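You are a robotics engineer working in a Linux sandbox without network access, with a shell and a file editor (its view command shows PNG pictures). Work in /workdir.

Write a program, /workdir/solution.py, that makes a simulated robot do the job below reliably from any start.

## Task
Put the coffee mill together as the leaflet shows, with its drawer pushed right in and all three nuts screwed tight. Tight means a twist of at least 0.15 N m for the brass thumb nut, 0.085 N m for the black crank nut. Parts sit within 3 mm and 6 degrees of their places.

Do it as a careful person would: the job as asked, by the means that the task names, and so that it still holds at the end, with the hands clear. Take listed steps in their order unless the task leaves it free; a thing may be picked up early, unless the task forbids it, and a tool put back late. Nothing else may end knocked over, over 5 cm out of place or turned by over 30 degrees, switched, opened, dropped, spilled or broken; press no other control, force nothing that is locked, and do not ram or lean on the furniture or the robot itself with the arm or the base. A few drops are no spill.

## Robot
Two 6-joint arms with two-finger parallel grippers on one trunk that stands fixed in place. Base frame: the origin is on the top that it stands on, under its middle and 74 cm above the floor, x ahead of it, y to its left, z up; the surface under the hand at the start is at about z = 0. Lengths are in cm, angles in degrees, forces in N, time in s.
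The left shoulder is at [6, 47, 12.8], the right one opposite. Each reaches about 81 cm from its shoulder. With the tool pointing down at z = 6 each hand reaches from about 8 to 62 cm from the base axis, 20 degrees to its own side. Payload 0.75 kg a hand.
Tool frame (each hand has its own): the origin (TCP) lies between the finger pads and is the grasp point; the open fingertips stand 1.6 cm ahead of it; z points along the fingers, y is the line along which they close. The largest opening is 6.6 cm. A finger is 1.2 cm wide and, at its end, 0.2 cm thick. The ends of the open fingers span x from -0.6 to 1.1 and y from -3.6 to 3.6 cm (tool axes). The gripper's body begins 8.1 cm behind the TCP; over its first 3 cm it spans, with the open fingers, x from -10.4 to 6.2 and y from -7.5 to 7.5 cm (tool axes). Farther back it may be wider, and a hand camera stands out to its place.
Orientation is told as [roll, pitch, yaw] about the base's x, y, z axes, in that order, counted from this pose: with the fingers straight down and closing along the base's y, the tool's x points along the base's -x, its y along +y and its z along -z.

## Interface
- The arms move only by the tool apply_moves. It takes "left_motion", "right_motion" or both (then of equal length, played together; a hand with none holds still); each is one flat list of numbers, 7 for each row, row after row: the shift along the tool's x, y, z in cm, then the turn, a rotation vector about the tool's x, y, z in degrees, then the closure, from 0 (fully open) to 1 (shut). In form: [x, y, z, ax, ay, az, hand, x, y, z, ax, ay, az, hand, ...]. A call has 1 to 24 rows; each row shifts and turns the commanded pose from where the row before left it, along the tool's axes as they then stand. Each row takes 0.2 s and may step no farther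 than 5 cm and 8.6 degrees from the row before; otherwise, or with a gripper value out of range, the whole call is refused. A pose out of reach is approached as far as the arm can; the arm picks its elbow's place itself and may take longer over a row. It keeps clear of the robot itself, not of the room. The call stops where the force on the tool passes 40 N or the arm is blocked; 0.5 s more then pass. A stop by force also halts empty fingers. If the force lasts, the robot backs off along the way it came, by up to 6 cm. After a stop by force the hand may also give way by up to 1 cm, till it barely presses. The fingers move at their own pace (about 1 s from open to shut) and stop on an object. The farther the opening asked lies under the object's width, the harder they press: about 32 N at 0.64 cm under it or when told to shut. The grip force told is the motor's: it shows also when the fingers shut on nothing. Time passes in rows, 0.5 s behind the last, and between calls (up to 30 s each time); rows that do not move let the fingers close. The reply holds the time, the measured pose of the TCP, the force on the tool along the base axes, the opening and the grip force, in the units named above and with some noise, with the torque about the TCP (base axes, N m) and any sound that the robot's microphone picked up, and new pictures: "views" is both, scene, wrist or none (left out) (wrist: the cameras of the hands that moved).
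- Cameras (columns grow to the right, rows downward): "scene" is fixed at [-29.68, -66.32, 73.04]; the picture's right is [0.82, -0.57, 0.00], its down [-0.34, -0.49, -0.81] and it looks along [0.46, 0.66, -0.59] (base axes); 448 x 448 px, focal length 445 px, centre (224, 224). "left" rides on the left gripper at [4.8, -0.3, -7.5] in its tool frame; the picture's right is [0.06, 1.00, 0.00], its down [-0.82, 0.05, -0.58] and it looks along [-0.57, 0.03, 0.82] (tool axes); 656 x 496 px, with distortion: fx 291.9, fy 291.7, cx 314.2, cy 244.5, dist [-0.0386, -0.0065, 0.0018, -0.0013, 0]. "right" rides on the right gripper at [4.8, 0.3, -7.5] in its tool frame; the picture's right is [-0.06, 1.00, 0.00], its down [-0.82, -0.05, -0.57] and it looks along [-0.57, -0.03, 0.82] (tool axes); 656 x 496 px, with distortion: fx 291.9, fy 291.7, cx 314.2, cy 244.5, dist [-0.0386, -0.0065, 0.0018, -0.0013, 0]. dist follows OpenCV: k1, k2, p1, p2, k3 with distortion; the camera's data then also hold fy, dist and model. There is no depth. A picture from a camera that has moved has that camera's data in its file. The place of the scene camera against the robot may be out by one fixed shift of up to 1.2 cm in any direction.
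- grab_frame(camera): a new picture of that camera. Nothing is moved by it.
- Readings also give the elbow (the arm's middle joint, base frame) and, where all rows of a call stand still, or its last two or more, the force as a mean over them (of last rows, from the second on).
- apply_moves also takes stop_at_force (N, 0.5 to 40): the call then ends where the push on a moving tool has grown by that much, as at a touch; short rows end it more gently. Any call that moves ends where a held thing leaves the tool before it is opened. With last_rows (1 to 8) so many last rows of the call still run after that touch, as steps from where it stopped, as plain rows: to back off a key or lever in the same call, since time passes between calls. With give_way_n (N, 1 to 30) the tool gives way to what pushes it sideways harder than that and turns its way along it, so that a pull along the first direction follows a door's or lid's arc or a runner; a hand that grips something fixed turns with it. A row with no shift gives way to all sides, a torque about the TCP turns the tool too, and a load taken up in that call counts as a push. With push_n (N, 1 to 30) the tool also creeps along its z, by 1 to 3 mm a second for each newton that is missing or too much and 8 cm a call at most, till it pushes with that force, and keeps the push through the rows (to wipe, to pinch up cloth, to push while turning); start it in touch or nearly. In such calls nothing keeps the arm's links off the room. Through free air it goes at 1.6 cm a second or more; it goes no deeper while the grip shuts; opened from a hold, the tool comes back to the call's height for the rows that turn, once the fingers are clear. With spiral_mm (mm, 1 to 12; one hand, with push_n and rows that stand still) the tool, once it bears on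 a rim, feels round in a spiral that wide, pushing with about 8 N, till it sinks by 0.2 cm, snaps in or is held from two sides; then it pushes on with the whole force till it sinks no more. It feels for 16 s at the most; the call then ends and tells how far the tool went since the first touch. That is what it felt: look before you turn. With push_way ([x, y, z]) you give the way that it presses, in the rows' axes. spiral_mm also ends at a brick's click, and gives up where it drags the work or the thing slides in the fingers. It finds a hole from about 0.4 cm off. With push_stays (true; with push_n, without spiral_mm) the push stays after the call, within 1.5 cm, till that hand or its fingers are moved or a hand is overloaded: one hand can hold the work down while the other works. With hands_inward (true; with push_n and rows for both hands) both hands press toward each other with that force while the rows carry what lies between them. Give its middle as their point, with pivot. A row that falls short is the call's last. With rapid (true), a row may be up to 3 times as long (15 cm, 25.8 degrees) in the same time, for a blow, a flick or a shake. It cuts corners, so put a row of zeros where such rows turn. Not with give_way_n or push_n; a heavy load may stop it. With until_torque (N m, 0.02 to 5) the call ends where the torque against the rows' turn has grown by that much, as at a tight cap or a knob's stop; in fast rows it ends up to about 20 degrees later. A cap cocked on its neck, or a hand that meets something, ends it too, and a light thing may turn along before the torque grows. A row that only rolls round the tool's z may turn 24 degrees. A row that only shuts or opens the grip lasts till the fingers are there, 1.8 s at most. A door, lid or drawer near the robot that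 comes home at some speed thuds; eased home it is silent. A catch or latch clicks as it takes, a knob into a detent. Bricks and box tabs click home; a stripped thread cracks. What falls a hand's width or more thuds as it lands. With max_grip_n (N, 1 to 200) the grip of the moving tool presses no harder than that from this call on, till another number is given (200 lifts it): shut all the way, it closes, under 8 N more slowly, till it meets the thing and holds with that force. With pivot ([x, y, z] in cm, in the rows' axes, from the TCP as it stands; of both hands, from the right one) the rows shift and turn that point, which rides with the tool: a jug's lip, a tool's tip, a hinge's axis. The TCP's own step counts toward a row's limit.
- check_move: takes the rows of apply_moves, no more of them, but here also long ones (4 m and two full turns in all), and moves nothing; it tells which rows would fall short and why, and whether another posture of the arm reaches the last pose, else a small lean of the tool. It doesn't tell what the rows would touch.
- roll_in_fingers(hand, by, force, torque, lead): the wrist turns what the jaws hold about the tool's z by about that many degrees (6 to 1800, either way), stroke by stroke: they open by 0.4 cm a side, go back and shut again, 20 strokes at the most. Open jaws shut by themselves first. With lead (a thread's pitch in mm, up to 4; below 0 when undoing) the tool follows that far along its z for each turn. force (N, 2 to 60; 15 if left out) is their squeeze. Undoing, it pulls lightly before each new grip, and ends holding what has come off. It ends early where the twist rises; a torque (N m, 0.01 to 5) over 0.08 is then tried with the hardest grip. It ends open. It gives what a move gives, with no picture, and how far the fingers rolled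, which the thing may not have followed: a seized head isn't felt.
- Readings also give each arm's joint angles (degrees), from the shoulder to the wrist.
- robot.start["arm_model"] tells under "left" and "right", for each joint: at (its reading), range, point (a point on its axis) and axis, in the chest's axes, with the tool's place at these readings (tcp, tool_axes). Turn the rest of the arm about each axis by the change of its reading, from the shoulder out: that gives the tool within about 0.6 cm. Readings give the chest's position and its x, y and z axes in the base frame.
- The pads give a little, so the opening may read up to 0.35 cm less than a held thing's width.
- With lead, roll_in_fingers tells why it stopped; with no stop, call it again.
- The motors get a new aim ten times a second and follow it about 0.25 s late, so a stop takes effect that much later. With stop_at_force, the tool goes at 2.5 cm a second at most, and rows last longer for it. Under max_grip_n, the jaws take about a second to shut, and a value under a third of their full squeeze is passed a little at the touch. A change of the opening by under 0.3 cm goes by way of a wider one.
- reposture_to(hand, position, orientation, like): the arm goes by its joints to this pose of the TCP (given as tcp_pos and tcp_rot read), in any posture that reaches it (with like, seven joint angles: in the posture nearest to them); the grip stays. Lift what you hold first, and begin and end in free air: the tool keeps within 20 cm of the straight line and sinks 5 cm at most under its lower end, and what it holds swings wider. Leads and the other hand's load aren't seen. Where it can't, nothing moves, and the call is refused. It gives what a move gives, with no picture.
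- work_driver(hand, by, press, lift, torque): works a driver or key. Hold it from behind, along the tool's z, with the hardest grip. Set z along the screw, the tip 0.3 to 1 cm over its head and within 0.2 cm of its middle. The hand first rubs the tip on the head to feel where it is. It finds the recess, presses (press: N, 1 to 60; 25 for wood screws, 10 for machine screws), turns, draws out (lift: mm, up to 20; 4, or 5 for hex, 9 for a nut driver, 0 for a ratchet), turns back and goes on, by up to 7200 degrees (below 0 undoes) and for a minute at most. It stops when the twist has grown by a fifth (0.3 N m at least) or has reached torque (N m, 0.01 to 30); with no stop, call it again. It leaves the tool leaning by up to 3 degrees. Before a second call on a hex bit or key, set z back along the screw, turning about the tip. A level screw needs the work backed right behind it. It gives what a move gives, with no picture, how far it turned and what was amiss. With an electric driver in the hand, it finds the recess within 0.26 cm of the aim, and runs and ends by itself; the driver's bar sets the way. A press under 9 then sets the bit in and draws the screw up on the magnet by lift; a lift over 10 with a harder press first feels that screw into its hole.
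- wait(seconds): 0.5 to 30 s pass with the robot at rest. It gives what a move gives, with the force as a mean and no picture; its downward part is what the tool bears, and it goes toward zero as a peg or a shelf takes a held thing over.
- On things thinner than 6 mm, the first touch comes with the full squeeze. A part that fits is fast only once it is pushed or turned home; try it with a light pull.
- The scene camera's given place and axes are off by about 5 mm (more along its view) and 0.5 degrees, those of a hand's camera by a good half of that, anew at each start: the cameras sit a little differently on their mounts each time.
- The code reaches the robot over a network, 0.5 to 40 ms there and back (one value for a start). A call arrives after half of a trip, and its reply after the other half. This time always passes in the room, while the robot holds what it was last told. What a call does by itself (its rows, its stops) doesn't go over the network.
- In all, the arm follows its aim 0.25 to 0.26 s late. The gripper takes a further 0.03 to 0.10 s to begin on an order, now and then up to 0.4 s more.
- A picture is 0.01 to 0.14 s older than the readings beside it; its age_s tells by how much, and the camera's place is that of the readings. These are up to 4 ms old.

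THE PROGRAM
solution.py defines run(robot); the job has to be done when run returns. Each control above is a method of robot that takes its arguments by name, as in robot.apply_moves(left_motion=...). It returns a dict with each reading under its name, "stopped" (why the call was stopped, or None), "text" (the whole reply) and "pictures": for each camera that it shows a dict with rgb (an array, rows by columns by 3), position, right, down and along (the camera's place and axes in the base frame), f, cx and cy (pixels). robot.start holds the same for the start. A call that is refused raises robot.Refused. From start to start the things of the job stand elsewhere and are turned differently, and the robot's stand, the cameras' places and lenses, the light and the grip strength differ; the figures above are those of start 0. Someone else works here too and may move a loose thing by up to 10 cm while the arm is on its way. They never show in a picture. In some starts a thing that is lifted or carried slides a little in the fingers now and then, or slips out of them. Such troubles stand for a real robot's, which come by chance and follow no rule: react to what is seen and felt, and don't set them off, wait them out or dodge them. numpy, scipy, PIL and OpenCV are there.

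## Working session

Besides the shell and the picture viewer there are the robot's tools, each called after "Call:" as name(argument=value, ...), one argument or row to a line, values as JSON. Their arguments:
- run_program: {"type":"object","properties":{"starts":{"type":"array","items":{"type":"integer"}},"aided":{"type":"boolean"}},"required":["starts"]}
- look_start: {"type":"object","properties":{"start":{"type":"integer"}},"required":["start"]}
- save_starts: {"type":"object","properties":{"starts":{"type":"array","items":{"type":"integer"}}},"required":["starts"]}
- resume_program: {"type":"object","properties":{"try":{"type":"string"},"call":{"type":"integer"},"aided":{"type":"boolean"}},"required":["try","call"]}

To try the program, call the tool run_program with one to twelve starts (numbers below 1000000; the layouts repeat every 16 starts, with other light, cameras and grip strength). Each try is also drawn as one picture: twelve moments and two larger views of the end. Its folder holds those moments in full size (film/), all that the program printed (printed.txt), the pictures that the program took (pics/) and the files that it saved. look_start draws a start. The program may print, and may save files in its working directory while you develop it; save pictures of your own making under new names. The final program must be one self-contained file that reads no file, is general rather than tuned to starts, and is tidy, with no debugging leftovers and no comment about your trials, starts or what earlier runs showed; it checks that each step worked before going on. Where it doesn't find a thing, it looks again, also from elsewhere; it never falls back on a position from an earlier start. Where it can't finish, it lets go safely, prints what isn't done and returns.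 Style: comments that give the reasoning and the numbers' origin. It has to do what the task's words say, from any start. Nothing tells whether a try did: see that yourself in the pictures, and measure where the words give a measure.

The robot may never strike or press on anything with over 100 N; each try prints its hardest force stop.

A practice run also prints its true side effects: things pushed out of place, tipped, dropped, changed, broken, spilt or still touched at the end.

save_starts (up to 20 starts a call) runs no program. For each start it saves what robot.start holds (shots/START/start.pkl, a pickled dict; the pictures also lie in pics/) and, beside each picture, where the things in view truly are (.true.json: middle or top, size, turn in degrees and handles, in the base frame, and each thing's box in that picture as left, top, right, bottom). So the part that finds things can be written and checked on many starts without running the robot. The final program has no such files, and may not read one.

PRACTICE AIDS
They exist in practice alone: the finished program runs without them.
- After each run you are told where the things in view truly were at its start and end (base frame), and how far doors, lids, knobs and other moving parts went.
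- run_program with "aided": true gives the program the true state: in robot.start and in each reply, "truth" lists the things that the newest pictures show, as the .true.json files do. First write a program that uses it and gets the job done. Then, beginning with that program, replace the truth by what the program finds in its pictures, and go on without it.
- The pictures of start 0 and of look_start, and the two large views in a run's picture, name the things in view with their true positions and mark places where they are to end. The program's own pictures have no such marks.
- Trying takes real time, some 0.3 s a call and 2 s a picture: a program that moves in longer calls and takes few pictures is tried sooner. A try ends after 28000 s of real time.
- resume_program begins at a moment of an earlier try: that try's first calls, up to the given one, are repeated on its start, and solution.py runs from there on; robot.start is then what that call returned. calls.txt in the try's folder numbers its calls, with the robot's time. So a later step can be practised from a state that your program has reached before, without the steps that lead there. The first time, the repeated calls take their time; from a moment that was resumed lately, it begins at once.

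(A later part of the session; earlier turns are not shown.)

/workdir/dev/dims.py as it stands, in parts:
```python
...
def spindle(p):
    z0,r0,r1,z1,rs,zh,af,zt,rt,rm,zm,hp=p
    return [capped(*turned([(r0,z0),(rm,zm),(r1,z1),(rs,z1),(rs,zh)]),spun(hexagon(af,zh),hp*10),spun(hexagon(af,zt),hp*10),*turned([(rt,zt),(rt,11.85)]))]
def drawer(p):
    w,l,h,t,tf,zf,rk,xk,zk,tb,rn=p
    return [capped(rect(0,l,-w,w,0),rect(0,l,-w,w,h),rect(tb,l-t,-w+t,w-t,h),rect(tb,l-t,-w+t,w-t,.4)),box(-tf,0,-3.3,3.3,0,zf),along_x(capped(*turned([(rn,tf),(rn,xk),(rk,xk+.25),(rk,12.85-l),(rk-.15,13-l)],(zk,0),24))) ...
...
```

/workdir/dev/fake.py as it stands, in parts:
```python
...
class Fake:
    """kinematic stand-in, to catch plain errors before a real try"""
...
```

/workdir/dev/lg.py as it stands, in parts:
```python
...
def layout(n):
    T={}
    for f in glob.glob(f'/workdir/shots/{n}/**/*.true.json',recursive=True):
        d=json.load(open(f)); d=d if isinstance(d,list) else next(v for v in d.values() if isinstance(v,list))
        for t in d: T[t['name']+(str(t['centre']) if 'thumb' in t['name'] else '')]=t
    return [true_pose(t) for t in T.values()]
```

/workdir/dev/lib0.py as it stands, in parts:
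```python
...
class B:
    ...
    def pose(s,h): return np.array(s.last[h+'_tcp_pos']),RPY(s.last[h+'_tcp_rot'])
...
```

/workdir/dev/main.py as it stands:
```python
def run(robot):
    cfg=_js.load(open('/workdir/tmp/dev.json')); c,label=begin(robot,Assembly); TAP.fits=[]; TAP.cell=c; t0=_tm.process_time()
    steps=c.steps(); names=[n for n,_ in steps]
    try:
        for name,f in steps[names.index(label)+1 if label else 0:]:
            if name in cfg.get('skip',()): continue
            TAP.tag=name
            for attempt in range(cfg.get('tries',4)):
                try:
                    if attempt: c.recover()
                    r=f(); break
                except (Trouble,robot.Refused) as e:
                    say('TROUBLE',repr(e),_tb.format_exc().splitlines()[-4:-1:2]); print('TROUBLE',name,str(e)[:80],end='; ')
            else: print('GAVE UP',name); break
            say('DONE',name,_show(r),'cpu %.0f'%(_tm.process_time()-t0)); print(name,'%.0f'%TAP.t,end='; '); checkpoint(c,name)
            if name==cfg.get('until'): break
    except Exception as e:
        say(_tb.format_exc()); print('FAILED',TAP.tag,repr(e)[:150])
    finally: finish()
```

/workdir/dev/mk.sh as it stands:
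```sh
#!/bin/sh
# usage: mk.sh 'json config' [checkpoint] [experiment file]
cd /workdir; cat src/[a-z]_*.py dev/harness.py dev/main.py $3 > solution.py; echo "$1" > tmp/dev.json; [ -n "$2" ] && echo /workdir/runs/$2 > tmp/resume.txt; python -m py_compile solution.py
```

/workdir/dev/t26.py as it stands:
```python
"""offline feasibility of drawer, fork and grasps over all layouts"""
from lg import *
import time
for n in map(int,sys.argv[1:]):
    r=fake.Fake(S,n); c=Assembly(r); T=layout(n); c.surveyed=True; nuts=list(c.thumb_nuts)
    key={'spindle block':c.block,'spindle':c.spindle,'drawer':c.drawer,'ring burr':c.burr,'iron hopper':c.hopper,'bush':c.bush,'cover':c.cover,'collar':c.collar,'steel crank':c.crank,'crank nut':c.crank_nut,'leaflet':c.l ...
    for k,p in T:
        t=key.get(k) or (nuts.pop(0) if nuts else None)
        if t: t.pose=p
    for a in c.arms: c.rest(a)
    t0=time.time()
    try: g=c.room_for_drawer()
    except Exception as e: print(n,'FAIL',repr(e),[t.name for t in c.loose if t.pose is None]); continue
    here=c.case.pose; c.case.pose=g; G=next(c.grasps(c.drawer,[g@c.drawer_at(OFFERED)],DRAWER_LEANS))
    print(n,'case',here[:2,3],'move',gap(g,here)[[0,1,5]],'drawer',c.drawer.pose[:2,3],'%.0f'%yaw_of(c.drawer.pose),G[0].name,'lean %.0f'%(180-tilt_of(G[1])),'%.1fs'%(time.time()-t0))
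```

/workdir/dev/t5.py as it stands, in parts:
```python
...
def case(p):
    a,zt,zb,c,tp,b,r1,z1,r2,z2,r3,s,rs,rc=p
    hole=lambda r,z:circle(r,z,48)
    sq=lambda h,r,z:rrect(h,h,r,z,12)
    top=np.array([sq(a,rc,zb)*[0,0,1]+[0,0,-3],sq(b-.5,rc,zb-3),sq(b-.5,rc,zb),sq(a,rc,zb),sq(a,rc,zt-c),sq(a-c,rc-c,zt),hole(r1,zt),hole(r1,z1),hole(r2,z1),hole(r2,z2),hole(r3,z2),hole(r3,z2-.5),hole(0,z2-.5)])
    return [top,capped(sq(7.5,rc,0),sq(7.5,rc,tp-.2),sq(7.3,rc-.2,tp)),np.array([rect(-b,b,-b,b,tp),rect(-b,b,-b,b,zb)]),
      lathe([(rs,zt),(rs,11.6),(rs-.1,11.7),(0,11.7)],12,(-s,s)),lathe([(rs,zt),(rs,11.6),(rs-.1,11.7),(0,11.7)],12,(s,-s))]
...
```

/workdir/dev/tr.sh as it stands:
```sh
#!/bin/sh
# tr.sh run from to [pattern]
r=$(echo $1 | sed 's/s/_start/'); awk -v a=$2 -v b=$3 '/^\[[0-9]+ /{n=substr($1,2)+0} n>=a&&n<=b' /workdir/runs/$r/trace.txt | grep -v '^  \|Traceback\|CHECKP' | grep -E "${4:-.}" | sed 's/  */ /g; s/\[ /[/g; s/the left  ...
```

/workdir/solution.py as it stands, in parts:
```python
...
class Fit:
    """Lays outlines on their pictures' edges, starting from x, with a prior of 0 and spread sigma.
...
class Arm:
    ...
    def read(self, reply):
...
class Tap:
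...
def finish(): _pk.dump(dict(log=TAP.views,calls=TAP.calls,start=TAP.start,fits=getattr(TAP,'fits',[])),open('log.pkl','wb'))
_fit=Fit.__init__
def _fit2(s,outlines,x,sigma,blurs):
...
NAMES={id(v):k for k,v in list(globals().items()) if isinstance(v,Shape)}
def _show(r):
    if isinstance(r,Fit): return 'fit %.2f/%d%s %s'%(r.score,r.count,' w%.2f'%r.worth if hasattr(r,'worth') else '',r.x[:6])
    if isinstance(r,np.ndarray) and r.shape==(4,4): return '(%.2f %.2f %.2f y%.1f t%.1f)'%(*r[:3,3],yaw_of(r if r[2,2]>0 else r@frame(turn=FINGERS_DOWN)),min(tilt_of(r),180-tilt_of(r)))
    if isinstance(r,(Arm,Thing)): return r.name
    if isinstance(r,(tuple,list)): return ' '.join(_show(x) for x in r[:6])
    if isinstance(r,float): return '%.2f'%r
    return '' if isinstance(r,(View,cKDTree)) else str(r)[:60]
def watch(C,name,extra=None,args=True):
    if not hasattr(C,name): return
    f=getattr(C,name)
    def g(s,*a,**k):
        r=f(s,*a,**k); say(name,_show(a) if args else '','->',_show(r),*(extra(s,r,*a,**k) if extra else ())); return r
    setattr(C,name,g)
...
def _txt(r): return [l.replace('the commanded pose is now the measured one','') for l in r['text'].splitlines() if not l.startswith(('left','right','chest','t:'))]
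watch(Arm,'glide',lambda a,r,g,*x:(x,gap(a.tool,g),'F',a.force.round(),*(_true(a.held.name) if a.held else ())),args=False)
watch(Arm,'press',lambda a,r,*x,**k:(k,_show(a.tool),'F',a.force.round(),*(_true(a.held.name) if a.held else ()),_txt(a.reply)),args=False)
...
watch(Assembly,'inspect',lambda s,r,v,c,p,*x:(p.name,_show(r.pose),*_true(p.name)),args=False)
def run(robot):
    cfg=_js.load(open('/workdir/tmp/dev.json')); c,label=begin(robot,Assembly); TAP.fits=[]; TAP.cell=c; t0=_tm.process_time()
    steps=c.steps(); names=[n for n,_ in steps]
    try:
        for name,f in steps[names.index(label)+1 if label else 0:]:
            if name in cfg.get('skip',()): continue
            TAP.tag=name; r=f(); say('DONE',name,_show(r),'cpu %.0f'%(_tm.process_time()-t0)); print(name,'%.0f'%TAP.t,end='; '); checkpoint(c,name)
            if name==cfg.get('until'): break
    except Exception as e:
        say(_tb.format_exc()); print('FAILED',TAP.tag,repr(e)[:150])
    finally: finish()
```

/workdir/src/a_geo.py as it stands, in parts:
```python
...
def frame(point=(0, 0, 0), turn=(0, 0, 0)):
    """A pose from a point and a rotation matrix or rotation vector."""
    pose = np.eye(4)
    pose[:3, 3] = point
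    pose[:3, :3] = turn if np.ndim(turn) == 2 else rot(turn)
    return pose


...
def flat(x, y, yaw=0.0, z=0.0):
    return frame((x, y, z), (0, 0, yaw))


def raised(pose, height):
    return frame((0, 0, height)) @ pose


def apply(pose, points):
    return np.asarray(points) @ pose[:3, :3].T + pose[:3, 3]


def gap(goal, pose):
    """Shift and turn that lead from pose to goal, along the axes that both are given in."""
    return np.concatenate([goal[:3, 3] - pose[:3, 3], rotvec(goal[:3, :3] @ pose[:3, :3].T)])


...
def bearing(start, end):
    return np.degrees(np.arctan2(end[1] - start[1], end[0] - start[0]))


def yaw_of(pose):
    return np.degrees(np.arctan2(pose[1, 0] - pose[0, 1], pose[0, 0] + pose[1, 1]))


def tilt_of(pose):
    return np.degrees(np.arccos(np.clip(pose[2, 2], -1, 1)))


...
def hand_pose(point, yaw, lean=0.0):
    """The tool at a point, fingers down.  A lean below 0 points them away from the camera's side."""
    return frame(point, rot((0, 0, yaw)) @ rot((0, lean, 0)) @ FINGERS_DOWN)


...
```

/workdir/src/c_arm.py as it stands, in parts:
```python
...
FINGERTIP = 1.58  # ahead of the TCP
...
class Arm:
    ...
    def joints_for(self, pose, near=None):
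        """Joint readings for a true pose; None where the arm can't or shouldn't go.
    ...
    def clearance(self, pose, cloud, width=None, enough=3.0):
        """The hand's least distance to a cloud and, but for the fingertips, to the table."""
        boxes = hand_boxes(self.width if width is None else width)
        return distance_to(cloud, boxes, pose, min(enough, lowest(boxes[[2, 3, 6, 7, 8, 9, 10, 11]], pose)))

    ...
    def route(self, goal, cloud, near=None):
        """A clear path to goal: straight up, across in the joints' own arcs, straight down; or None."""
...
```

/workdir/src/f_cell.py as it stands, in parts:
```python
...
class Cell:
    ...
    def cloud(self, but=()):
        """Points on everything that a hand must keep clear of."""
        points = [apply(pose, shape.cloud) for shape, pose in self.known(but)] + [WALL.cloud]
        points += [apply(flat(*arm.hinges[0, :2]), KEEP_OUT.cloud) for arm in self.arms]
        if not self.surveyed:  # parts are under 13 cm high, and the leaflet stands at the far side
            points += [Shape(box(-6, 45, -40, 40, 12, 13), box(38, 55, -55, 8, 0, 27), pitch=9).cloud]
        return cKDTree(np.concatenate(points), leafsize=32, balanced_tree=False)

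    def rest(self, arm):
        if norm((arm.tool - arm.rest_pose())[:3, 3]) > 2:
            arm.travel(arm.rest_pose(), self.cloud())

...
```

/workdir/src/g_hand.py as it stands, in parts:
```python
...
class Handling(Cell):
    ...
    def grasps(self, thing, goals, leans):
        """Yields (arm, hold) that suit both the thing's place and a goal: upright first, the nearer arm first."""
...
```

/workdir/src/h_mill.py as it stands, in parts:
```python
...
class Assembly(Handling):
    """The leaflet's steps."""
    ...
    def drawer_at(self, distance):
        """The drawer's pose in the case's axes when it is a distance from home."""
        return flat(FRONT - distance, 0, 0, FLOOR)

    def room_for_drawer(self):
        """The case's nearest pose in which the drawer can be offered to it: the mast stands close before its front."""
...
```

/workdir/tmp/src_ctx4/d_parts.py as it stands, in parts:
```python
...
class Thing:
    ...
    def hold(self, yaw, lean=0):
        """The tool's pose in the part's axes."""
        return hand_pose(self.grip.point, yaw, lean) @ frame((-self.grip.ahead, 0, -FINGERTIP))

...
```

```bash
cd /workdir/dev; sed -i "s/print(n,'FAIL',repr(e)/import traceback; print(n,'FAIL',traceback.format_exc()[-400:]/" t26.py; python t26.py 0 5; ls ../shots/0 ../shots/0/*
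```

```text
0 FAIL Traceback (most recent call last):
  File "/workdir/dev/t26.py", line 12, in <module>
    try: g=c.room_for_drawer()
           ~~~~~~~~~~~~~~~~~^^
  File "/workdir/tmp/sol_4770.py", line 1488, in room_for_drawer
  File "/workdir/tmp/sol_4770.py", line 434, in distance_to
  File "/workdir/tmp/sol_4770.py", line 60, in apply
TypeError: 'NoneType' object is not subscriptable
 ['spindle block']
5 FAIL Traceback (most recent call last):
  File "/workdir/dev/t26.py", line 12, in <module>
    try: g=c.room_for_drawer()
           ~~~~~~~~~~~~~~~~~^^
  File "/workdir/tmp/sol_4770.py", line 1488, in room_for_drawer
  File "/workdir/tmp/sol_4770.py", line 434, in distance_to
  File "/workdir/tmp/sol_4770.py", line 60, in apply
TypeError: 'NoneType' object is not subscriptable
 []
../shots/0/start.pkl

../shots/0:
pics
start.pkl

../shots/0/pics:
000_left.json
000_left.png
000_left.true.json
000_right.json
000_right.png
000_right.true.json
000_scene.json
000_scene.png
000_scene.true.json
```

```bash
cd /workdir/dev; cat > t26.py <<'E'
"""offline feasibility of drawer, fork and grasps over all layouts"""
from lg import *
import time,traceback
def cell(n,y=None):
    r=fake.Fake(S,n); c=Assembly(r); T=layout(n); c.surveyed=True; nuts=list(c.thumb_nuts)
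    key={'spindle block':c.block,'spindle':c.spindle,'drawer':c.drawer,'ring burr':c.burr,'iron hopper':c.hopper,'bush':c.bush,'cover':c.cover,'collar':c.collar,'steel crank':c.crank,'crank nut':c.crank_nut,'leaflet':c.leaflet,'case':c.case}
    for k,p in T:
        t=key.get(k) or (nuts.pop(0) if nuts else None)
        if t: t.pose=p
    if c.block.pose is None and c.spindle.pose is not None: c.block.pose=raised(c.spindle.pose,-.7)
    if c.case.pose is None:
        if y is None: return None
        c.case.pose=flat(18.5,y)
    for a in c.arms: c.rest(a)
    return c
if __name__=='__main__':
  for n in map(int,sys.argv[1:]):
    c=cell(n)
    for c in [c] if c else [cell(n,2),cell(n,-3)]:
        t0=time.time()
        try: g=c.room_for_drawer()
        except Exception as e: print(n,'FAIL',c.case.pose[1,3],traceback.format_exc()[-100:],[t.name for t in c.loose if t.pose is None]); continue
        here=c.case.pose; c.case.pose=g; G=next(c.grasps(c.drawer,[g@c.drawer_at(OFFERED)],DRAWER_LEANS))
        print(n,'case',here[:2,3],'move',gap(g,here)[[0,1,5]],'drawer',c.drawer.pose[:2,3],'%.0f'%yaw_of(c.drawer.pose),G[0].name,'lean %.0f'%(180-tilt_of(G[1])),'%.1fs'%(time.time()-t0))
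E
python t26.py 0 1 4 5 6 7 8 11 12 14 15
cat > t27.py <<'E'
from t26 import *
c=cell(2)
for y in (-3,-1,0,2):
    c.case.pose=flat(18.5,y); c.mounted={c.crank:flat(0,0,-90,16.15),c.cover:flat(0,0,0,14),c.hopper:flat(0,0,-45,10)}
    for t in c.loose: 
        if t is not c.block: t.pose=None
    arm=c.right; knob = apply(c.case.pose @ c.mounted[c.crank], (6.24, 0, 2.2)); heading = bearing(arm.hinges[0], knob)
    fork = hand_pose(knob, heading, -75) @ frame((-0.35, 0, 0.5 - FINGERTIP)); near=np.array([heading * arm.axes[0, 2], 0, 130, 0, -25, 0])
    print(y,arm.joints_for(fork,near),arm.clearance(fork,c.cloud(),6.6)); p=arm.route(raised(fork,3),c.cloud(),near); print(np.array(p))
    a=c.left; P=raised(c.case.pose@flat(0,0,-75,17.08)@c.crank_nut.hold(0),3); print('left',a.joints_for(P),a.joints_for(raised(P,3)))
E
python t27.py
```

```text
0 case [18.5  2. ] move [  0.   0. -26.] drawer [ 5.1  15.46] 2 left lean 15 0.9s
0 case [18.5 -3. ] move [  1.   3. -30.] drawer [ 5.1  15.46] 2 left lean 15 1.4s
1 case [18.5  2. ] move [  0.   1. -22.] drawer [ 6.5 16.7] 0 left lean 15 0.7s
1 case [18.5 -3. ] move [  1.   3. -30.] drawer [ 6.5 16.7] 0 left lean 15 1.4s
4 case [18.5  2. ] move [  1.   2. -18.] drawer [ 2.33 16.21] 7 left lean 15 0.8s
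4 case [18.5 -3. ] move [  1.   3. -30.] drawer [ 2.33 16.21] 7 left lean 15 1.4s
5 case [18.5  2. ] move [  1.   2. -18.] drawer [ 9.4  17.74] -2 left lean 15 0.6s
5 case [18.5 -3. ] move [  1.   3. -30.] drawer [ 9.4  17.74] -2 left lean 15 1.6s
6 case [18.5  2. ] move [  2.   1. -22.] drawer [ 5.77 19.28] -28 left lean 15 0.9s
6 case [18.5 -3. ] move [ 4.  2. 22.] drawer [ 5.77 19.28] -28 left lean 8 1.6s
7 case [18.5  2. ] move [  3.  -2. -30.] drawer [ 4.64 14.44] -15 left lean 15 1.9s
7 case [18.5 -3. ] move [  1.   3. -30.] drawer [ 4.64 14.44] -15 left lean 15 1.6s
8 case [18.5  2. ] move [  3.   0. -22.] drawer [12.1 16. ] 0 left lean 15 1.3s
8 case [18.5 -3. ] move [  1.   3. -30.] drawer [12.1 16. ] 0 left lean 15 1.6s
11 case [18.5  2. ] move [  2.   1. -22.] drawer [ 9.37 15.41] 25 left lean 15 1.3s
11 case [18.5 -3. ] move [  1.   3. -30.] drawer [ 9.37 15.41] 25 left lean 15 1.6s
12 case [18.5  2. ] move [  1.   1. -22.] drawer [ 9.71 16.42] 4 left lean 15 0.8s
12 case [18.5 -3. ] move [  1.   3. -30.] drawer [ 9.71 16.42] 4 left lean 15 1.5s
14 case [18.5  2. ] move [  0.   0. -26.] drawer [ 4.22 15.25] 5 left lean 15 0.9s
14 case [18.5 -3. ] move [  1.   3. -30.] drawer [ 4.22 15.25] 5 left lean 15 1.5s
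15 case [18.5  2. ] move [  1.   2. -18.] drawer [-2.    9.97] -1 left lean 15 0.9s
15 case [18.5 -3. ] move [  1.   3. -30.] drawer [-2.    9.97] -1 left lean 15 1.6s
-3 [ 71.69 -18.07 147.48   0.01 -24.37  -0.05] 2.3662848493944812
[[ 13.94 -21.58 109.56   0.02  91.73  -0.11]
 [ 13.94 -21.1  103.42   0.02  97.4   -0.11]
 [ 13.94 -20.07  96.73   0.02 103.06  -0.11]
 [ 13.94 -18.49  89.42   0.02 108.79  -0.11]
 [ 13.94 -16.3   81.3    0.02 114.72  -0.11]
 [ 13.94 -13.38  72.09   0.02 121.01  -0.1 ]
 [ 71.69 -22.65 144.11   0.01 -16.42  -0.06]]
left [ 75.96  37.51  35.21  -0.   107.32   0.91] None
-1 [ 72.55 -14.22 144.07   0.01 -24.8   -0.05] 2.364799498383877
[[ 72.55 -22.03 137.12   0.02 -10.05  -0.06]
 [ 72.55 -18.62 140.87   0.01 -17.21  -0.05]]
left [ 75.4   30.5   47.47  -0.   102.07   0.35] [ 75.4   33.57  36.19  -0.   110.28   0.35]
0 [ 72.96 -12.37 142.31   0.01 -24.89  -0.05] 2.3641792889259596
[[ 72.96 -20.05 135.52   0.02 -10.43  -0.06]
 [ 72.96 -16.68 139.19   0.01 -17.47  -0.05]]
left [ 75.1   27.66  52.23  -0.   100.16   0.06] [ 75.1   29.94  42.5   -0.   107.6    0.06]
2 [ 73.71  -8.82 138.7    0.01 -24.84  -0.05] 2.363143081245034
[[ 73.71 -16.21 132.21   0.02 -10.95  -0.06]
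 [ 73.71 -12.93 135.73   0.01 -17.75  -0.05]]
left [74.47 22.61 60.36 -0.   97.07 -0.57] [ 74.47  24.03  52.27  -0.   103.74  -0.57]
```

```bash
cd /workdir; dev/mk.sh '{"until":"drawer","tries":2}'
```

```text
(no output)
```

Call:
run_program(
  starts=[0,2,3,7],
  aided=true,
)

```text
start 0: the program crashed; ended at 0 s after 0 calls; force stops 0; side effects: none; picture: runs/019_start0/film.png
truly, at the start (base frame, cm): small grounds drawer middle [9.1, 15.6, 2.4], turned -88.0 degrees; steel burr spindle middle [1.5, 29.5, 6.6], turned -79.0 degrees; grey ring burr middle [12.3, 27.6, 1.1], turned -86.0 degrees; green iron hopper middle [27.8, 21.8, 2.0], turned -92.0 degrees; white bearing bush middle [14.3, -25.2, 1.0], turned -126.0 degrees; brass hopper cover middle [23.4, -15.8, 0.6], turned -102.0 degrees; black notched collar middle [18.8, -30.9, 0.5], turned -74.0 degrees; balanced steel crank middle [13.9, -15.5, 1.6], turned -98.0 degrees; brass thumb nut middle [8.4, -8.2, 1.3], turned -90.0 degrees; brass thumb nut middle [-2.2, -17.1, 1.3], turned -64.0 degrees; black crank nut middle [2.6, -12.1, 1.0], turned -107.0 degrees; leaflet middle [41.2, -26.6, 13.3], turned -93.0 degrees
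truly, at the end (base frame, cm): small grounds drawer middle [9.1, 15.6, 2.4], turned -88.0 degrees; steel burr spindle middle [1.5, 29.5, 6.6], turned -79.0 degrees; grey ring burr middle [12.3, 27.6, 1.1], turned -86.0 degrees; green iron hopper middle [27.8, 21.8, 2.0], turned -92.0 degrees; white bearing bush middle [14.3, -25.2, 1.0], turned -126.0 degrees; brass hopper cover middle [23.4, -15.8, 0.6], turned -102.0 degrees; black notched collar middle [18.8, -30.9, 0.5], turned -74.0 degrees; balanced steel crank middle [13.9, -15.5, 1.6], turned -98.0 degrees; brass thumb nut middle [8.4, -8.2, 1.3], turned -90.0 degrees; brass thumb nut middle [-2.2, -17.1, 1.3], turned -64.0 degrees; black crank nut middle [2.6, -12.1, 1.0], turned -107.0 degrees; leaflet middle [41.2, -26.6, 13.3], turned -93.0 degrees
Traceback (most recent call last):
  File "solution.py", line 1759, in <module>
    watch(Assembly,'room_for_drawer',lambda s,r:(_show(s.case.pose),))
    ^^^^^
NameError: name 'watch' is not defined

start 2: the program crashed; ended at 0 s after 0 calls; force stops 0; side effects: none; picture: runs/019_start2/film.png
truly, at the start (base frame, cm): small grounds drawer middle [12.5, 11.9, 2.4], turned -85.0 degrees; steel burr spindle middle [4.1, 23.8, 6.6], turned -113.0 degrees; grey ring burr middle [25.4, 14.4, 1.1], turned -57.0 degrees; green iron hopper middle [38.1, 8.9, 2.0], turned -70.0 degrees; white bearing bush middle [2.5, -23.0, 1.0], turned -126.0 degrees; brass hopper cover middle [23.8, -19.0, 0.6], turned -105.0 degrees; black notched collar middle [23.4, -31.6, 0.5], turned -65.0 degrees; balanced steel crank middle [9.7, -19.9, 1.6], turned -76.0 degrees; brass thumb nut middle [6.6, -5.8, 1.3], turned -68.0 degrees; black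 crank nut middle [4.9, -29.9, 1.0], turned -62.0 degrees; leaflet middle [41.1, -27.5, 13.3], turned -91.0 degrees; cherry mill case middle [18.5, -3.0, 5.9], turned -90.0 degrees
truly, at the end (base frame, cm): small grounds drawer middle [12.5, 11.9, 2.4], turned -85.0 degrees; steel burr spindle middle [4.1, 23.8, 6.6], turned -113.0 degrees; grey ring burr middle [25.4, 14.4, 1.1], turned -57.0 degrees; green iron hopper middle [38.1, 8.9, 2.0], turned -70.0 degrees; white bearing bush middle [2.5, -23.0, 1.0], turned -126.0 degrees; brass hopper cover middle [23.8, -19.0, 0.6], turned -105.0 degrees; black notched collar middle [23.4, -31.6, 0.5], turned -65.0 degrees; balanced steel crank middle [9.7, -19.9, 1.6], turned -76.0 degrees; brass thumb nut middle [6.6, -5.8, 1.3], turned -68.0 degrees; black crank nut middle [4.9, -29.9, 1.0], turned -62.0 degrees; leaflet middle [41.1, -27.5, 13.3], turned -91.0 degrees; cherry mill case middle [18.5, -3.0, 5.9], turned -90.0 degrees
Traceback (most recent call last):
  File "solution.py", line 1759, in <module>
    watch(Assembly,'room_for_drawer',lambda s,r:(_show(s.case.pose),))
    ^^^^^
NameError: name 'watch' is not defined

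start 3: the program crashed; ended at 0 s after 0 calls; force stops 0; side effects: none; picture: runs/019_start3/film.png
truly, at the start (base frame, cm): small grounds drawer middle [2.5, 19.9, 2.4], turned -91.0 degrees; steel burr spindle middle [3.5, 32.4, 6.6], turned -118.0 degrees; grey ring burr middle [13.7, 27.5, 1.1], turned -81.0 degrees; green iron hopper middle [27.1, 21.5, 2.0], turned -69.0 degrees; white bearing bush middle [14.3, -26.9, 1.0], turned -66.0 degrees; brass hopper cover middle [20.3, -15.2, 0.6], turned -97.0 degrees; black notched collar middle [20.4, -27.1, 0.5], turned -70.0 degrees; balanced steel crank middle [8.2, -14.9, 1.6], turned -86.0 degrees; brass thumb nut middle [2.6, -8.8, 1.3], turned -94.0 degrees; brass thumb nut middle [0.3, -16.4, 1.3], turned -70.0 degrees; black crank nut middle [14.5, -31.7, 1.0], turned -100.0 degrees; leaflet middle [40.4, -25.0, 13.3], turned -87.0 degrees; beech spindle block middle [3.5, 32.4, 0.9], turned -118.0 degrees; cherry mill case middle [18.5, 2.0, 5.9], turned -90.0 degrees
truly, at the end (base frame, cm): small grounds drawer middle [2.5, 19.9, 2.4], turned -91.0 degrees; steel burr spindle middle [3.5, 32.4, 6.6], turned -118.0 degrees; grey ring burr middle [13.7, 27.5, 1.1], turned -81.0 degrees; green iron hopper middle [27.1, 21.5, 2.0], turned -69.0 degrees; white bearing bush middle [14.3, -26.9, 1.0], turned -66.0 degrees; brass hopper cover middle [20.3, -15.2, 0.6], turned -97.0 degrees; black notched collar middle [20.4, -27.1, 0.5], turned -70.0 degrees; balanced steel crank middle [8.2, -14.9, 1.6], turned -86.0 degrees; brass thumb nut middle [2.6, -8.8, 1.3], turned -94.0 degrees; brass thumb nut middle [0.3, -16.4, 1.3], turned -70.0 degrees; black crank nut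 middle [14.5, -31.7, 1.0], turned -100.0 degrees; leaflet middle [40.4, -25.0, 13.3], turned -87.0 degrees; beech spindle block middle [3.5, 32.4, 0.9], turned -118.0 degrees; cherry mill case middle [18.5, 2.0, 5.9], turned -90.0 degrees
Traceback (most recent call last):
  File "solution.py", line 1759, in <module>
    watch(Assembly,'room_for_drawer',lambda s,r:(_show(s.case.pose),))
    ^^^^^
NameError: name 'watch' is not defined

start 7: the program crashed; ended at 0 s after 0 calls; force stops 0; side effects: none; picture: runs/019_start7/film.png
truly, at the start (base frame, cm): small grounds drawer middle [8.5, 13.4, 2.4], turned -105.0 degrees; steel burr spindle middle [-1.2, 24.5, 6.6], turned -82.0 degrees; grey ring burr middle [23.1, 17.6, 1.1], turned -91.0 degrees; green iron hopper middle [34.9, 6.2, 2.0], turned -84.0 degrees; white bearing bush middle [-0.2, -26.0, 1.0], turned -73.0 degrees; brass hopper cover middle [23.6, -18.7, 0.6], turned -89.0 degrees; black notched collar middle [19.5, -30.8, 0.5], turned -76.0 degrees; balanced steel crank middle [15.1, -20.3, 1.6], turned -100.0 degrees; brass thumb nut middle [6.5, -5.8, 1.3], turned -89.0 degrees; brass thumb nut middle [7.1, -27.2, 1.3], turned -122.0 degrees; black crank nut middle [4.6, -19.3, 1.0], turned -69.0 degrees; leaflet middle [42.1, -33.1, 13.3], turned -88.0 degrees
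truly, at the end (base frame, cm): small grounds drawer middle [8.5, 13.4, 2.4], turned -105.0 degrees; steel burr spindle middle [-1.2, 24.5, 6.6], turned -82.0 degrees; grey ring burr middle [23.1, 17.6, 1.1], turned -91.0 degrees; green iron hopper middle [34.9, 6.2, 2.0], turned -84.0 degrees; white bearing bush middle [-0.2, -26.0, 1.0], turned -73.0 degrees; brass hopper cover middle [23.6, -18.7, 0.6], turned -89.0 degrees; black notched collar middle [19.5, -30.8, 0.5], turned -76.0 degrees; balanced steel crank middle [15.1, -20.3, 1.6], turned -100.0 degrees; brass thumb nut middle [6.5, -5.8, 1.3], turned -89.0 degrees; brass thumb nut middle [7.1, -27.2, 1.3], turned -122.0 degrees; black crank nut middle [4.6, -19.3, 1.0], turned -69.0 degrees; leaflet middle [42.1, -33.1, 13.3], turned -88.0 degrees
Traceback (most recent call last):
  File "solution.py", line 1759, in <module>
    watch(Assembly,'room_for_drawer',lambda s,r:(_show(s.case.pose),))
    ^^^^^
NameError: name 'watch' is not defined
```

```bash
cd /workdir; tail -8 dev/harness.py | cut -c1-150; python - <<'E'
s=open('runs/018_start0/solution.py').read()
a=s.index('_fit=Fit.__init__'); b=s.index('def run(robot):')
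h=open('dev/harness.py').read()
print('_fit=Fit' in h, 'def _show' in h)
k=h.index("watch(Assembly,'room_for_drawer'")
a=s.index('def _show(r):') if '_fit=Fit' in h else a
part=s[a:b].replace("watch(Arm,'glide',lambda a,r,g,*x:(x,","watch(Arm,'glide',lambda a,r,g,*x,**k:(x[:2],")
open('dev/harness.py','w').write(h[:k]+part+h[k:])
E
sed -i 's/python -m py_compile solution.py/python -c "import runpy; runpy.run_path(\\"solution.py\\")" \&\& echo built/' dev/mk.sh; dev/mk.sh '{"until":"drawer","tries":2}'; grep -c watch solution.py
```

```text
        if 'left_tcp_pos' in robot.start:
            for a in c.arms: a.read(robot.start)
    return c,ck and ck['label']
def finish(): _pk.dump(dict(log=TAP.views,calls=TAP.calls,start=TAP.start,fits=getattr(TAP,'fits',[])),open('log.pkl','wb'))
watch(Assembly,'room_for_drawer',lambda s,r:(_show(s.case.pose),))
watch(Assembly,'move_case',lambda s,r,g:(_show(s.case.pose),*_true('case')))
watch(Assembly,'drawer_gap',lambda s,r,a:(*_true('drawer'),*_true('case')))
watch(Assembly,'put_down')
False False
built
15
```

Call:
run_program(
  starts=[0,2,3,7],
  aided=true,
)

```text
start 0: the program ran to its end; ended at 564 s after 610 calls; force stops 0; side effects: none; picture: runs/020_start0/film.png
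truly, at the start (base frame, cm): small grounds drawer middle [9.1, 15.6, 2.4], turned -88.0 degrees; steel burr spindle middle [1.5, 29.5, 6.6], turned -79.0 degrees; grey ring burr middle [12.3, 27.6, 1.1], turned -86.0 degrees; green iron hopper middle [27.8, 21.8, 2.0], turned -92.0 degrees; white bearing bush middle [14.3, -25.2, 1.0], turned -126.0 degrees; brass hopper cover middle [23.4, -15.8, 0.6], turned -102.0 degrees; black notched collar middle [18.8, -30.9, 0.5], turned -74.0 degrees; balanced steel crank middle [13.9, -15.5, 1.6], turned -98.0 degrees; brass thumb nut middle [8.4, -8.2, 1.3], turned -90.0 degrees; brass thumb nut middle [-2.2, -17.1, 1.3], turned -64.0 degrees; black crank nut middle [2.6, -12.1, 1.0], turned -107.0 degrees; leaflet middle [41.2, -26.6, 13.3], turned -93.0 degrees
truly, at the end (base frame, cm): small grounds drawer middle [7.5, 11.9, 2.4], turned 180.0 degrees; steel burr spindle middle [1.5, 29.5, 6.6], turned -79.0 degrees; grey ring burr middle [12.3, 27.6, 1.1], turned -86.0 degrees; green iron hopper middle [27.8, 21.8, 2.0], turned -92.0 degrees; white bearing bush middle [14.3, -25.2, 1.0], turned -126.0 degrees; brass hopper cover middle [23.4, -15.8, 0.6], turned -102.0 degrees; black notched collar middle [18.8, -30.9, 0.5], turned -74.0 degrees; balanced steel crank middle [13.9, -15.5, 1.6], turned -98.0 degrees; brass thumb nut middle [8.4, -8.2, 1.3], turned -90.0 degrees; brass thumb nut middle [-2.2, -17.1, 1.3], turned -64.0 degrees; black crank nut middle [2.6, -12.1, 1.0], turned -107.0 degrees; cherry mill case middle [20.5, 2.5, 5.9], turned -110.0 degrees; beech spindle block middle [1.5, 29.5, 0.9], turned -79.0 degrees; leaflet middle [41.2, -26.6, 13.3], turned -93.0 degrees
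survey 65; TROUBLE drawer the drawer could not be picked up; TROUBLE drawer the drawer could not be picked up; GAVE UP drawer

start 2: the program ran to its end; ended at 272 s after 260 calls; force stops 0; side effects: mill drawer is still touched; picture: runs/020_start2/film.png
truly, at the start (base frame, cm): small grounds drawer middle [12.5, 11.9, 2.4], turned -85.0 degrees; steel burr spindle middle [4.1, 23.8, 6.6], turned -113.0 degrees; grey ring burr middle [25.4, 14.4, 1.1], turned -57.0 degrees; green iron hopper middle [38.1, 8.9, 2.0], turned -70.0 degrees; white bearing bush middle [2.5, -23.0, 1.0], turned -126.0 degrees; brass hopper cover middle [23.8, -19.0, 0.6], turned -105.0 degrees; black notched collar middle [23.4, -31.6, 0.5], turned -65.0 degrees; balanced steel crank middle [9.7, -19.9, 1.6], turned -76.0 degrees; brass thumb nut middle [6.6, -5.8, 1.3], turned -68.0 degrees; black crank nut middle [4.9, -29.9, 1.0], turned -62.0 degrees; leaflet middle [41.1, -27.5, 13.3], turned -91.0 degrees; cherry mill case middle [18.5, -3.0, 5.9], turned -90.0 degrees
truly, at the end (base frame, cm): small grounds drawer middle [9.9, 3.3, 3.4], turned -116.0 degrees; steel burr spindle middle [4.1, 23.8, 6.6], turned -113.0 degrees; green iron hopper middle [38.1, 8.9, 2.0], turned -70.0 degrees; white bearing bush middle [2.5, -23.0, 1.0], turned -126.0 degrees; brass hopper cover middle [23.8, -19.0, 0.6], turned -105.0 degrees; black notched collar middle [23.4, -31.6, 0.5], turned -65.0 degrees; balanced steel crank middle [9.7, -19.9, 1.6], turned -76.0 degrees; brass thumb nut middle [6.6, -5.8, 1.3], turned -68.0 degrees; black crank nut middle [4.9, -29.9, 1.0], turned -62.0 degrees; cherry mill case middle [20.4, -1.3, 5.9], turned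 -110.0 degrees; leaflet middle [41.1, -27.5, 13.3], turned -91.0 degrees; beech spindle block middle [4.1, 23.8, 0.9], turned -113.0 degrees
survey 62; TROUBLE drawer the drawer does not go right in; TROUBLE drawer the mill is not where it was; GAVE UP drawer

start 3: the program ran to its end; ended at 521 s after 574 calls; force stops 0; side effects: none; picture: runs/020_start3/film.png
truly, at the start (base frame, cm): small grounds drawer middle [2.5, 19.9, 2.4], turned -91.0 degrees; steel burr spindle middle [3.5, 32.4, 6.6], turned -118.0 degrees; grey ring burr middle [13.7, 27.5, 1.1], turned -81.0 degrees; green iron hopper middle [27.1, 21.5, 2.0], turned -69.0 degrees; white bearing bush middle [14.3, -26.9, 1.0], turned -66.0 degrees; brass hopper cover middle [20.3, -15.2, 0.6], turned -97.0 degrees; black notched collar middle [20.4, -27.1, 0.5], turned -70.0 degrees; balanced steel crank middle [8.2, -14.9, 1.6], turned -86.0 degrees; brass thumb nut middle [2.6, -8.8, 1.3], turned -94.0 degrees; brass thumb nut middle [0.3, -16.4, 1.3], turned -70.0 degrees; black crank nut middle [14.5, -31.7, 1.0], turned -100.0 degrees; leaflet middle [40.4, -25.0, 13.3], turned -87.0 degrees; beech spindle block middle [3.5, 32.4, 0.9], turned -118.0 degrees; cherry mill case middle [18.5, 2.0, 5.9], turned -90.0 degrees
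truly, at the end (base frame, cm): small grounds drawer middle [34.2, 34.8, 2.4], turned -119.0 degrees; steel burr spindle middle [3.5, 32.4, 6.6], turned -118.0 degrees; grey ring burr middle [13.7, 27.5, 1.1], turned -81.0 degrees; green iron hopper middle [27.1, 21.5, 2.0], turned -69.0 degrees; white bearing bush middle [14.3, -26.9, 1.0], turned -66.0 degrees; brass hopper cover middle [20.3, -15.2, 0.6], turned -97.0 degrees; black notched collar middle [20.4, -27.1, 0.5], turned -70.0 degrees; balanced steel crank middle [8.2, -14.9, 1.6], turned -86.0 degrees; brass thumb nut middle [2.6, -8.8, 1.3], turned -94.0 degrees; brass thumb nut middle [0.3, -16.4, 1.3], turned -70.0 degrees; black crank nut middle [14.5, -31.7, 1.0], turned -100.0 degrees; leaflet middle [40.4, -25.0, 13.3], turned -87.0 degrees; beech spindle block middle [3.5, 32.4, 0.9], turned -118.0 degrees; cherry mill case middle [18.1, 4.0, 5.9], turned -107.0 degrees
survey 61; TROUBLE drawer the drawer could not be picked up; TROUBLE drawer the drawer could not be picked up; GAVE UP drawer

start 7: the program ran to its end; ended at 406 s after 411 calls; force stops 0; side effects: none; picture: runs/020_start7/film.png
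truly, at the start (base frame, cm): small grounds drawer middle [8.5, 13.4, 2.4], turned -105.0 degrees; steel burr spindle middle [-1.2, 24.5, 6.6], turned -82.0 degrees; grey ring burr middle [23.1, 17.6, 1.1], turned -91.0 degrees; green iron hopper middle [34.9, 6.2, 2.0], turned -84.0 degrees; white bearing bush middle [-0.2, -26.0, 1.0], turned -73.0 degrees; brass hopper cover middle [23.6, -18.7, 0.6], turned -89.0 degrees; black notched collar middle [19.5, -30.8, 0.5], turned -76.0 degrees; balanced steel crank middle [15.1, -20.3, 1.6], turned -100.0 degrees; brass thumb nut middle [6.5, -5.8, 1.3], turned -89.0 degrees; brass thumb nut middle [7.1, -27.2, 1.3], turned -122.0 degrees; black crank nut middle [4.6, -19.3, 1.0], turned -69.0 degrees; leaflet middle [42.1, -33.1, 13.3], turned -88.0 degrees
truly, at the end (base frame, cm): small grounds drawer middle [33.8, 31.8, 2.4], turned -121.0 degrees; steel burr spindle middle [-1.2, 24.5, 6.6], turned -82.0 degrees; grey ring burr middle [23.1, 17.6, 1.1], turned -91.0 degrees; green iron hopper middle [34.9, 6.2, 2.0], turned -84.0 degrees; white bearing bush middle [-0.2, -26.0, 1.0], turned -73.0 degrees; brass hopper cover middle [23.6, -18.7, 0.6], turned -89.0 degrees; black notched collar middle [19.5, -30.8, 0.5], turned -76.0 degrees; balanced steel crank middle [15.1, -20.3, 1.6], turned -100.0 degrees; brass thumb nut middle [6.5, -5.8, 1.3], turned -89.0 degrees; brass thumb nut middle [7.1, -27.2, 1.3], turned -122.0 degrees; black crank nut middle [4.6, -19.3, 1.0], turned -69.0 degrees; leaflet middle [42.1, -33.1, 13.3], turned -88.0 degrees; beech spindle block middle [-1.2, 24.5, 0.9], turned -82.0 degrees; cherry mill case middle [19.8, -1.0, 5.9], turned -120.0 degrees
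survey 61; TROUBLE drawer stopped in row 10 (left hand): the held thing left the tool; the commanded pose ; the drawer has left the fingers
TROUBLE drawer the drawer could not be picked up; GAVE UP drawer
```

```bash
cd /workdir; W=210 dev/tr.sh 020s2 60 300
```

```text
[60 62] DONE survey None cpu 19
[62 62] room_for_drawer -> (20.82 -1.92 0.00 y-33.7 t0.0) (18.82 -2.92 0.00 y0.3 t0.0)
[67 85] sight -> (18.92 -2.91 0.04 y0.5 t0.3) 0.85 TRUE [18.5, -3.0] y-90 t0 z0.0
[74 92] glide -> True (0, 0.6) [0.01 0.07 0.04 -0.01 0.1 -0.35] F [0. -3. 5.]
[79 100] sight -> (21.06 -1.62 0.06 y-28.4 t0.0) 0.87 TRUE [20.7, -1.7] y-119 t0 z0.0
[82 104] sight -> (20.97 -1.48 0.09 y-28.3 t0.4) 0.90 TRUE [20.7, -1.7] y-119 t0 z0.0
[90 111] glide -> True (0, 0.6) [-0.02 -0.01 0.02 0.11 0.03 0.02] F [0. -2. 5.]
[95 117] sight -> (21.20 -1.70 0.09 y-30.4 t0.3) 0.88 TRUE [20.9, -1.9] y-121 t0 z0.0
[98 118] sight -> (21.18 -1.70 0.09 y-30.3 t0.3) 0.90 TRUE [20.9, -1.9] y-121 t0 z0.0
[105 125] glide -> True (0, 0.6) [0.01 0.09 -0.04 0.19 0.19 -0.11] F [1. 0. 4.]
[110 130] sight -> (21.31 -1.69 0.07 y-31.1 t0.3) 0.90 TRUE [21.0, -1.9] y-121 t0 z0.0
[110 130] move_case (20.82 -1.92 0.00 y-33.7 t0.0) -> None (21.35 -1.73 0.00 y-31.1 t0.0) TRUE [21.0, -1.9] y-121 t0 z0.0
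[113 133] reach_for -> left (3.15 0.00 3.88 y0.0 t0.0)
[114 133] spot left drawer -> inf None 0.22 TRUE [3.8, 11.6] y-83 t0 z0.0
[120 144] seek drawer -> None (-0.08 11.02 -0.06 y7.0 t0.0) TRUE [3.8, 11.6] y-83 t0 z0.0
[122 148] reach_for -> left (3.15 0.00 3.88 y0.0 t0.0)
[123 148] spot left drawer -> 0.22 (0.13 10.96 0.11 y7.0 t0.0) 0.87 TRUE [3.8, 11.6] y-83 t0 z0.0
[128 152] glide -> True (1.1, 1.5) [0.01 0.08 1.13 0.25 -0.14 0.1 ] F [0. 0. 4.]
[129 152] spot left drawer -> 0.05 (0.10 10.92 0.13 y6.9 t0.0) 0.91 TRUE [3.8, 11.6] y-83 t0 z0.0
[134 157] glide -> True (0,) [-0.02 0.01 0.03 -0.19 0.1 -0.11] F [-0. -2. 5.]
[137 161] check_load -> fit 0.87/789 [0.09 0.01 0.04 -0.27 0.45 -0.1 ] w5.50 grasp [3.25 0. 3.78] TRUE [3.9, 11.6] y-84 t0 z2.7
[142 164] check_load -> fit 0.73/794 [0. -0.03 -0.03 -0.01 0.07 -0.01] w5.50 grasp [3.25 -0.02 3.75] TRUE [8.5, 5.9] y-122 t0 z1.4
[142 164] sight -> (21.99 -1.89 0.08 y-29.9 t0.3) 0.59 TRUE [21.0, -1.9] y-121 t0 z0.0
[144 166] check_load -> fit 0.72/794 [-0. 0. -0. 0.06 -0.01 0.01] w5.50 grasp [3.25 -0.02 3.75] TRUE [9.0, 5.6] y-121 t1 z1.4
[144 166] sight -> (22.03 -1.94 0.06 y-30.7 t0.2) 0.73 TRUE [21.0, -1.9] y-121 t0 z0.0
[153 175] glide -> False (0,) [-0.28 0.19 0.06 0.09 0.13 1.09] F [-2. 16. 3.] TRUE [10.1, 5.1] y-120 t2 z0.7
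[155 177] glide -> False (0,) [-1.63 0.89 -0.04 0.41 0.31 0.89] F [-4. -4. 1.] TRUE [10.1, 5.0] y-120 t3 z0.5
[156 177] check_load -> fit 0.74/803 [0.01 -0. -0.03 0.15 -4.18 -0.33] w5.50 grasp [3.06 -0.05 3.92] TRUE [10.1, 5.0] y-120 t3 z0.5
[156 177] sight -> (21.28 -1.90 0.19 y-31.1 t0.3) 0.79 TRUE [21.0, -1.9] y-121 t0 z0.0
[156 177] ENTER [-16.79 0.1 0.59] [0.33 -2.61 1.57] TRUE [10.1, 5.0] y-120 t3 z0.5 TRUE [21.0, -1.9] y-121 t0 z0.0
[158 178] check_load -> fit 0.73/802 [0. -0. 0. -0.14 0.08 -0.01] w5.50 grasp [3.07 -0.04 3.92] TRUE [9.8, 5.6] y-123 t4 z1.1
[158 178] sight -> (21.87 -1.86 0.07 y-29.7 t0.3) 0.85 TRUE [21.0, -1.9] y-121 t0 z0.0
[160 179] check_load -> fit 0.74/800 [0.01 0. -0.01 -0. -0.14 0.05] w5.50 grasp [3.07 -0.04 3.91] TRUE [9.1, 5.3] y-121 t0 z1.5
[160 179] sight -> (20.99 -1.88 0.03 y-30.4 t0.2) 0.55 TRUE [21.0, -1.9] y-121 t0 z0.0
[162 181] check_load -> fit 0.75/803 [0. 0. 0.01 -0.03 -0.04 0.01] w5.50 grasp [3.07 -0.04 3.93] TRUE [8.1, 5.6] y-121 t1 z1.4
[162 181] sight -> (21.47 -1.90 0.32 y-30.0 t0.2) 0.77 TRUE [21.0, -1.9] y-121 t0 z0.0
[170 189] glide -> True (0,) [-0.12 0.04 -0.04 -0.19 0. -0.52] F [-1. -5. 5.] TRUE [9.7, 4.8] y-121 t1 z1.0
[177 195] glide -> True (0,) [0.01 -0.04 -0.02 -0.07 -0.16 0.15] F [-2. 8. 0.] TRUE [11.1, 4.0] y-120 t1 z1.0
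[178 195] check_load -> fit 0.80/598 [0.05 0.01 0.05 0.2 -2.08 0.16] w5.50 grasp [3.02 -0.03 4.07] TRUE [11.1, 4.0] y-120 t1 z1.0
[178 195] sight -> (21.83 -1.99 -0.17 y-30.1 t0.3) 0.47 TRUE [21.0, -1.9] y-121 t0 z0.0
[178 195] ENTER [-16.03 -0.16 1.41] [-0.61 -0.48 0.11] TRUE [11.1, 4.0] y-120 t1 z1.0 TRUE [21.0, -1.9] y-121 t0 z0.0
[180 198] glide -> False (0, 0.8) [-5.34 2.87 0.33 0.54 0.44 0.53] F [-7. 26. 16.] TRUE [11.1, 3.9] y-120 t3 z0.6
[181 198] check_load -> fit 0.70/554 [-0.08 0.01 -0.02 0.82 -3.48 -0. ] w5.50 grasp [2.76 -0.06 4.2 ] TRUE [11.1, 3.9] y-120 t3 z0.6
[181 198] sight -> (21.88 -2.00 -0.18 y-30.1 t0.4) 0.52 TRUE [21.0, -1.9] y-121 t0 z0.0
[184 201] sight -> (21.54 -1.97 0.07 y-30.6 t0.2) 0.71 TRUE [21.0, -1.9] y-121 t0 z0.0
[184 201] inspect -> fit 0.83/602 [0.32 -0.19 0.13 0.09 -2.37 0.77] drawer (-15.48 -0.19 0.93 y0.8 t2.4) TRUE [11.2, 3.9] y-120 t2 z0.8
[184 201] drawer_gap left -> 9.08 TRUE [11.2, 3.9] y-120 t2 z0.8 TRUE [21.0, -1.9] y-121 t0 z0.0
[189 206] sight -> (22.40 -2.45 0.13 y-30.6 t0.1) 0.88 TRUE [21.0, -1.9] y-121 t0 z0.0
[191 207] glide -> False (1, 1) [-9.92 6.03 -0.53 -0.32 -0.14 -0.19] F [1. 3. 1.]
[195 211] glide -> False (0, 0.3) [-9.8 5.89 -0.01 -0.05 -0.04 0.07] F [0. 0. -6.]
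[198 213] sight -> (21.49 -1.88 0.08 y-30.8 t0.3) 0.76 TRUE [21.0, -1.9] y-121 t0 z0.0
[198 213] inspect -> fit 0.92/370 [0.15 -0.29 0.01 0.04 -1.86 1.15] drawer (-15.33 -0.29 0.81 y1.1 t1.9) TRUE [11.2, 3.9] y-120 t2 z0.8
[198 213] drawer_gap left -> 8.93 TRUE [11.2, 3.9] y-120 t2 z0.8 TRUE [21.0, -1.9] y-121 t0 z0.0
[203 216] sight -> (21.03 -1.66 0.07 y-30.8 t0.2) 0.67 TRUE [21.0, -1.9] y-121 t0 z0.0
[205 218] glide -> False (1, 1) [-7.96 5.25 -0.46 0.68 -0.12 -0.19] F [1. 9. -0.]
[207 220] glide -> False (0, 0.3) [-8.09 5.13 -0.24 0.24 -0.11 -0.12] F [0. 1. -4.]
[210 222] sight -> (21.50 -1.89 0.08 y-30.8 t0.3) 0.77 TRUE [21.0, -1.9] y-121 t0 z0.0
[210 222] inspect -> fit 0.93/368 [0.02 -0.28 0.02 0.03 -1.96 1.17] drawer (-15.32 -0.28 0.82 y1.2 t2.0) TRUE [11.2, 3.9] y-120 t2 z0.8
[210 222] drawer_gap left -> 8.92 TRUE [11.2, 3.9] y-120 t2 z0.8 TRUE [21.0, -1.9] y-121 t0 z0.0
[216 226] sight -> (21.76 -2.09 0.10 y-30.8 t0.1) 0.65 TRUE [21.0, -1.9] y-121 t0 z0.0
[218 227] glide -> False (1, 1) [-9.13 5.47 -0.07 0.05 -0.03 -0.16] F [-0. 2. 2.]
[220 229] glide -> False (0, 0.3) [-9.03 5.56 -0.07 0.17 -0.21 0.1 ] F [1. 4. 1.]
[223 232] sight -> (21.46 -1.91 0.11 y-30.9 t0.3) 0.75 TRUE [21.0, -1.9] y-121 t0 z0.0
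[223 232] inspect -> fit 0.90/363 [0. -0.28 -0. 0.12 -2. 1.15] drawer (-15.32 -0.28 0.80 y1.2 t2.0) TRUE [11.2, 3.9] y-120 t2 z0.8
[223 232] drawer_gap left -> 8.92 TRUE [11.2, 3.9] y-120 t2 z0.8 TRUE [21.0, -1.9] y-121 t0 z0.0
[229 236] sight -> (21.06 -1.69 0.09 y-30.7 t0.2) 0.63 TRUE [21.0, -1.9] y-121 t0 z0.0
[232 238] glide -> False (1, 1) [-7.86 5.24 -0.47 0.51 -0.26 -0.04] F [1. 6. -1.]
[234 240] glide -> False (0, 0.3) [-7.86 5.22 -0.46 0.51 -0.26 -0.04] F [0. 6. -1.]
[236 242] TROUBLE Trouble('the drawer does not go right in') [' ~~~~~~~~~~~~~~~~^^^^^', ' raise Trouble("the drawer does not go right in")']
[248 257] sight -> (21.41 -1.85 0.04 y-30.9 t0.2) 0.88 TRUE [21.0, -1.9] y-121 t0 z0.0
[255 263] glide -> True (0, 0.6) [0.02 0.1 -0.12 0.05 -0.06 -0.03] F [1. -6. 3.]
[260 272] TROUBLE Trouble('the mill is not where it was') [" r=f(s,*a,**k); say(name,_show(a) if args else '','->',_show(r),*(extra(s,r,*a,**k) if extra else ())); return r", ' raise Trouble("the mill is not wh
```

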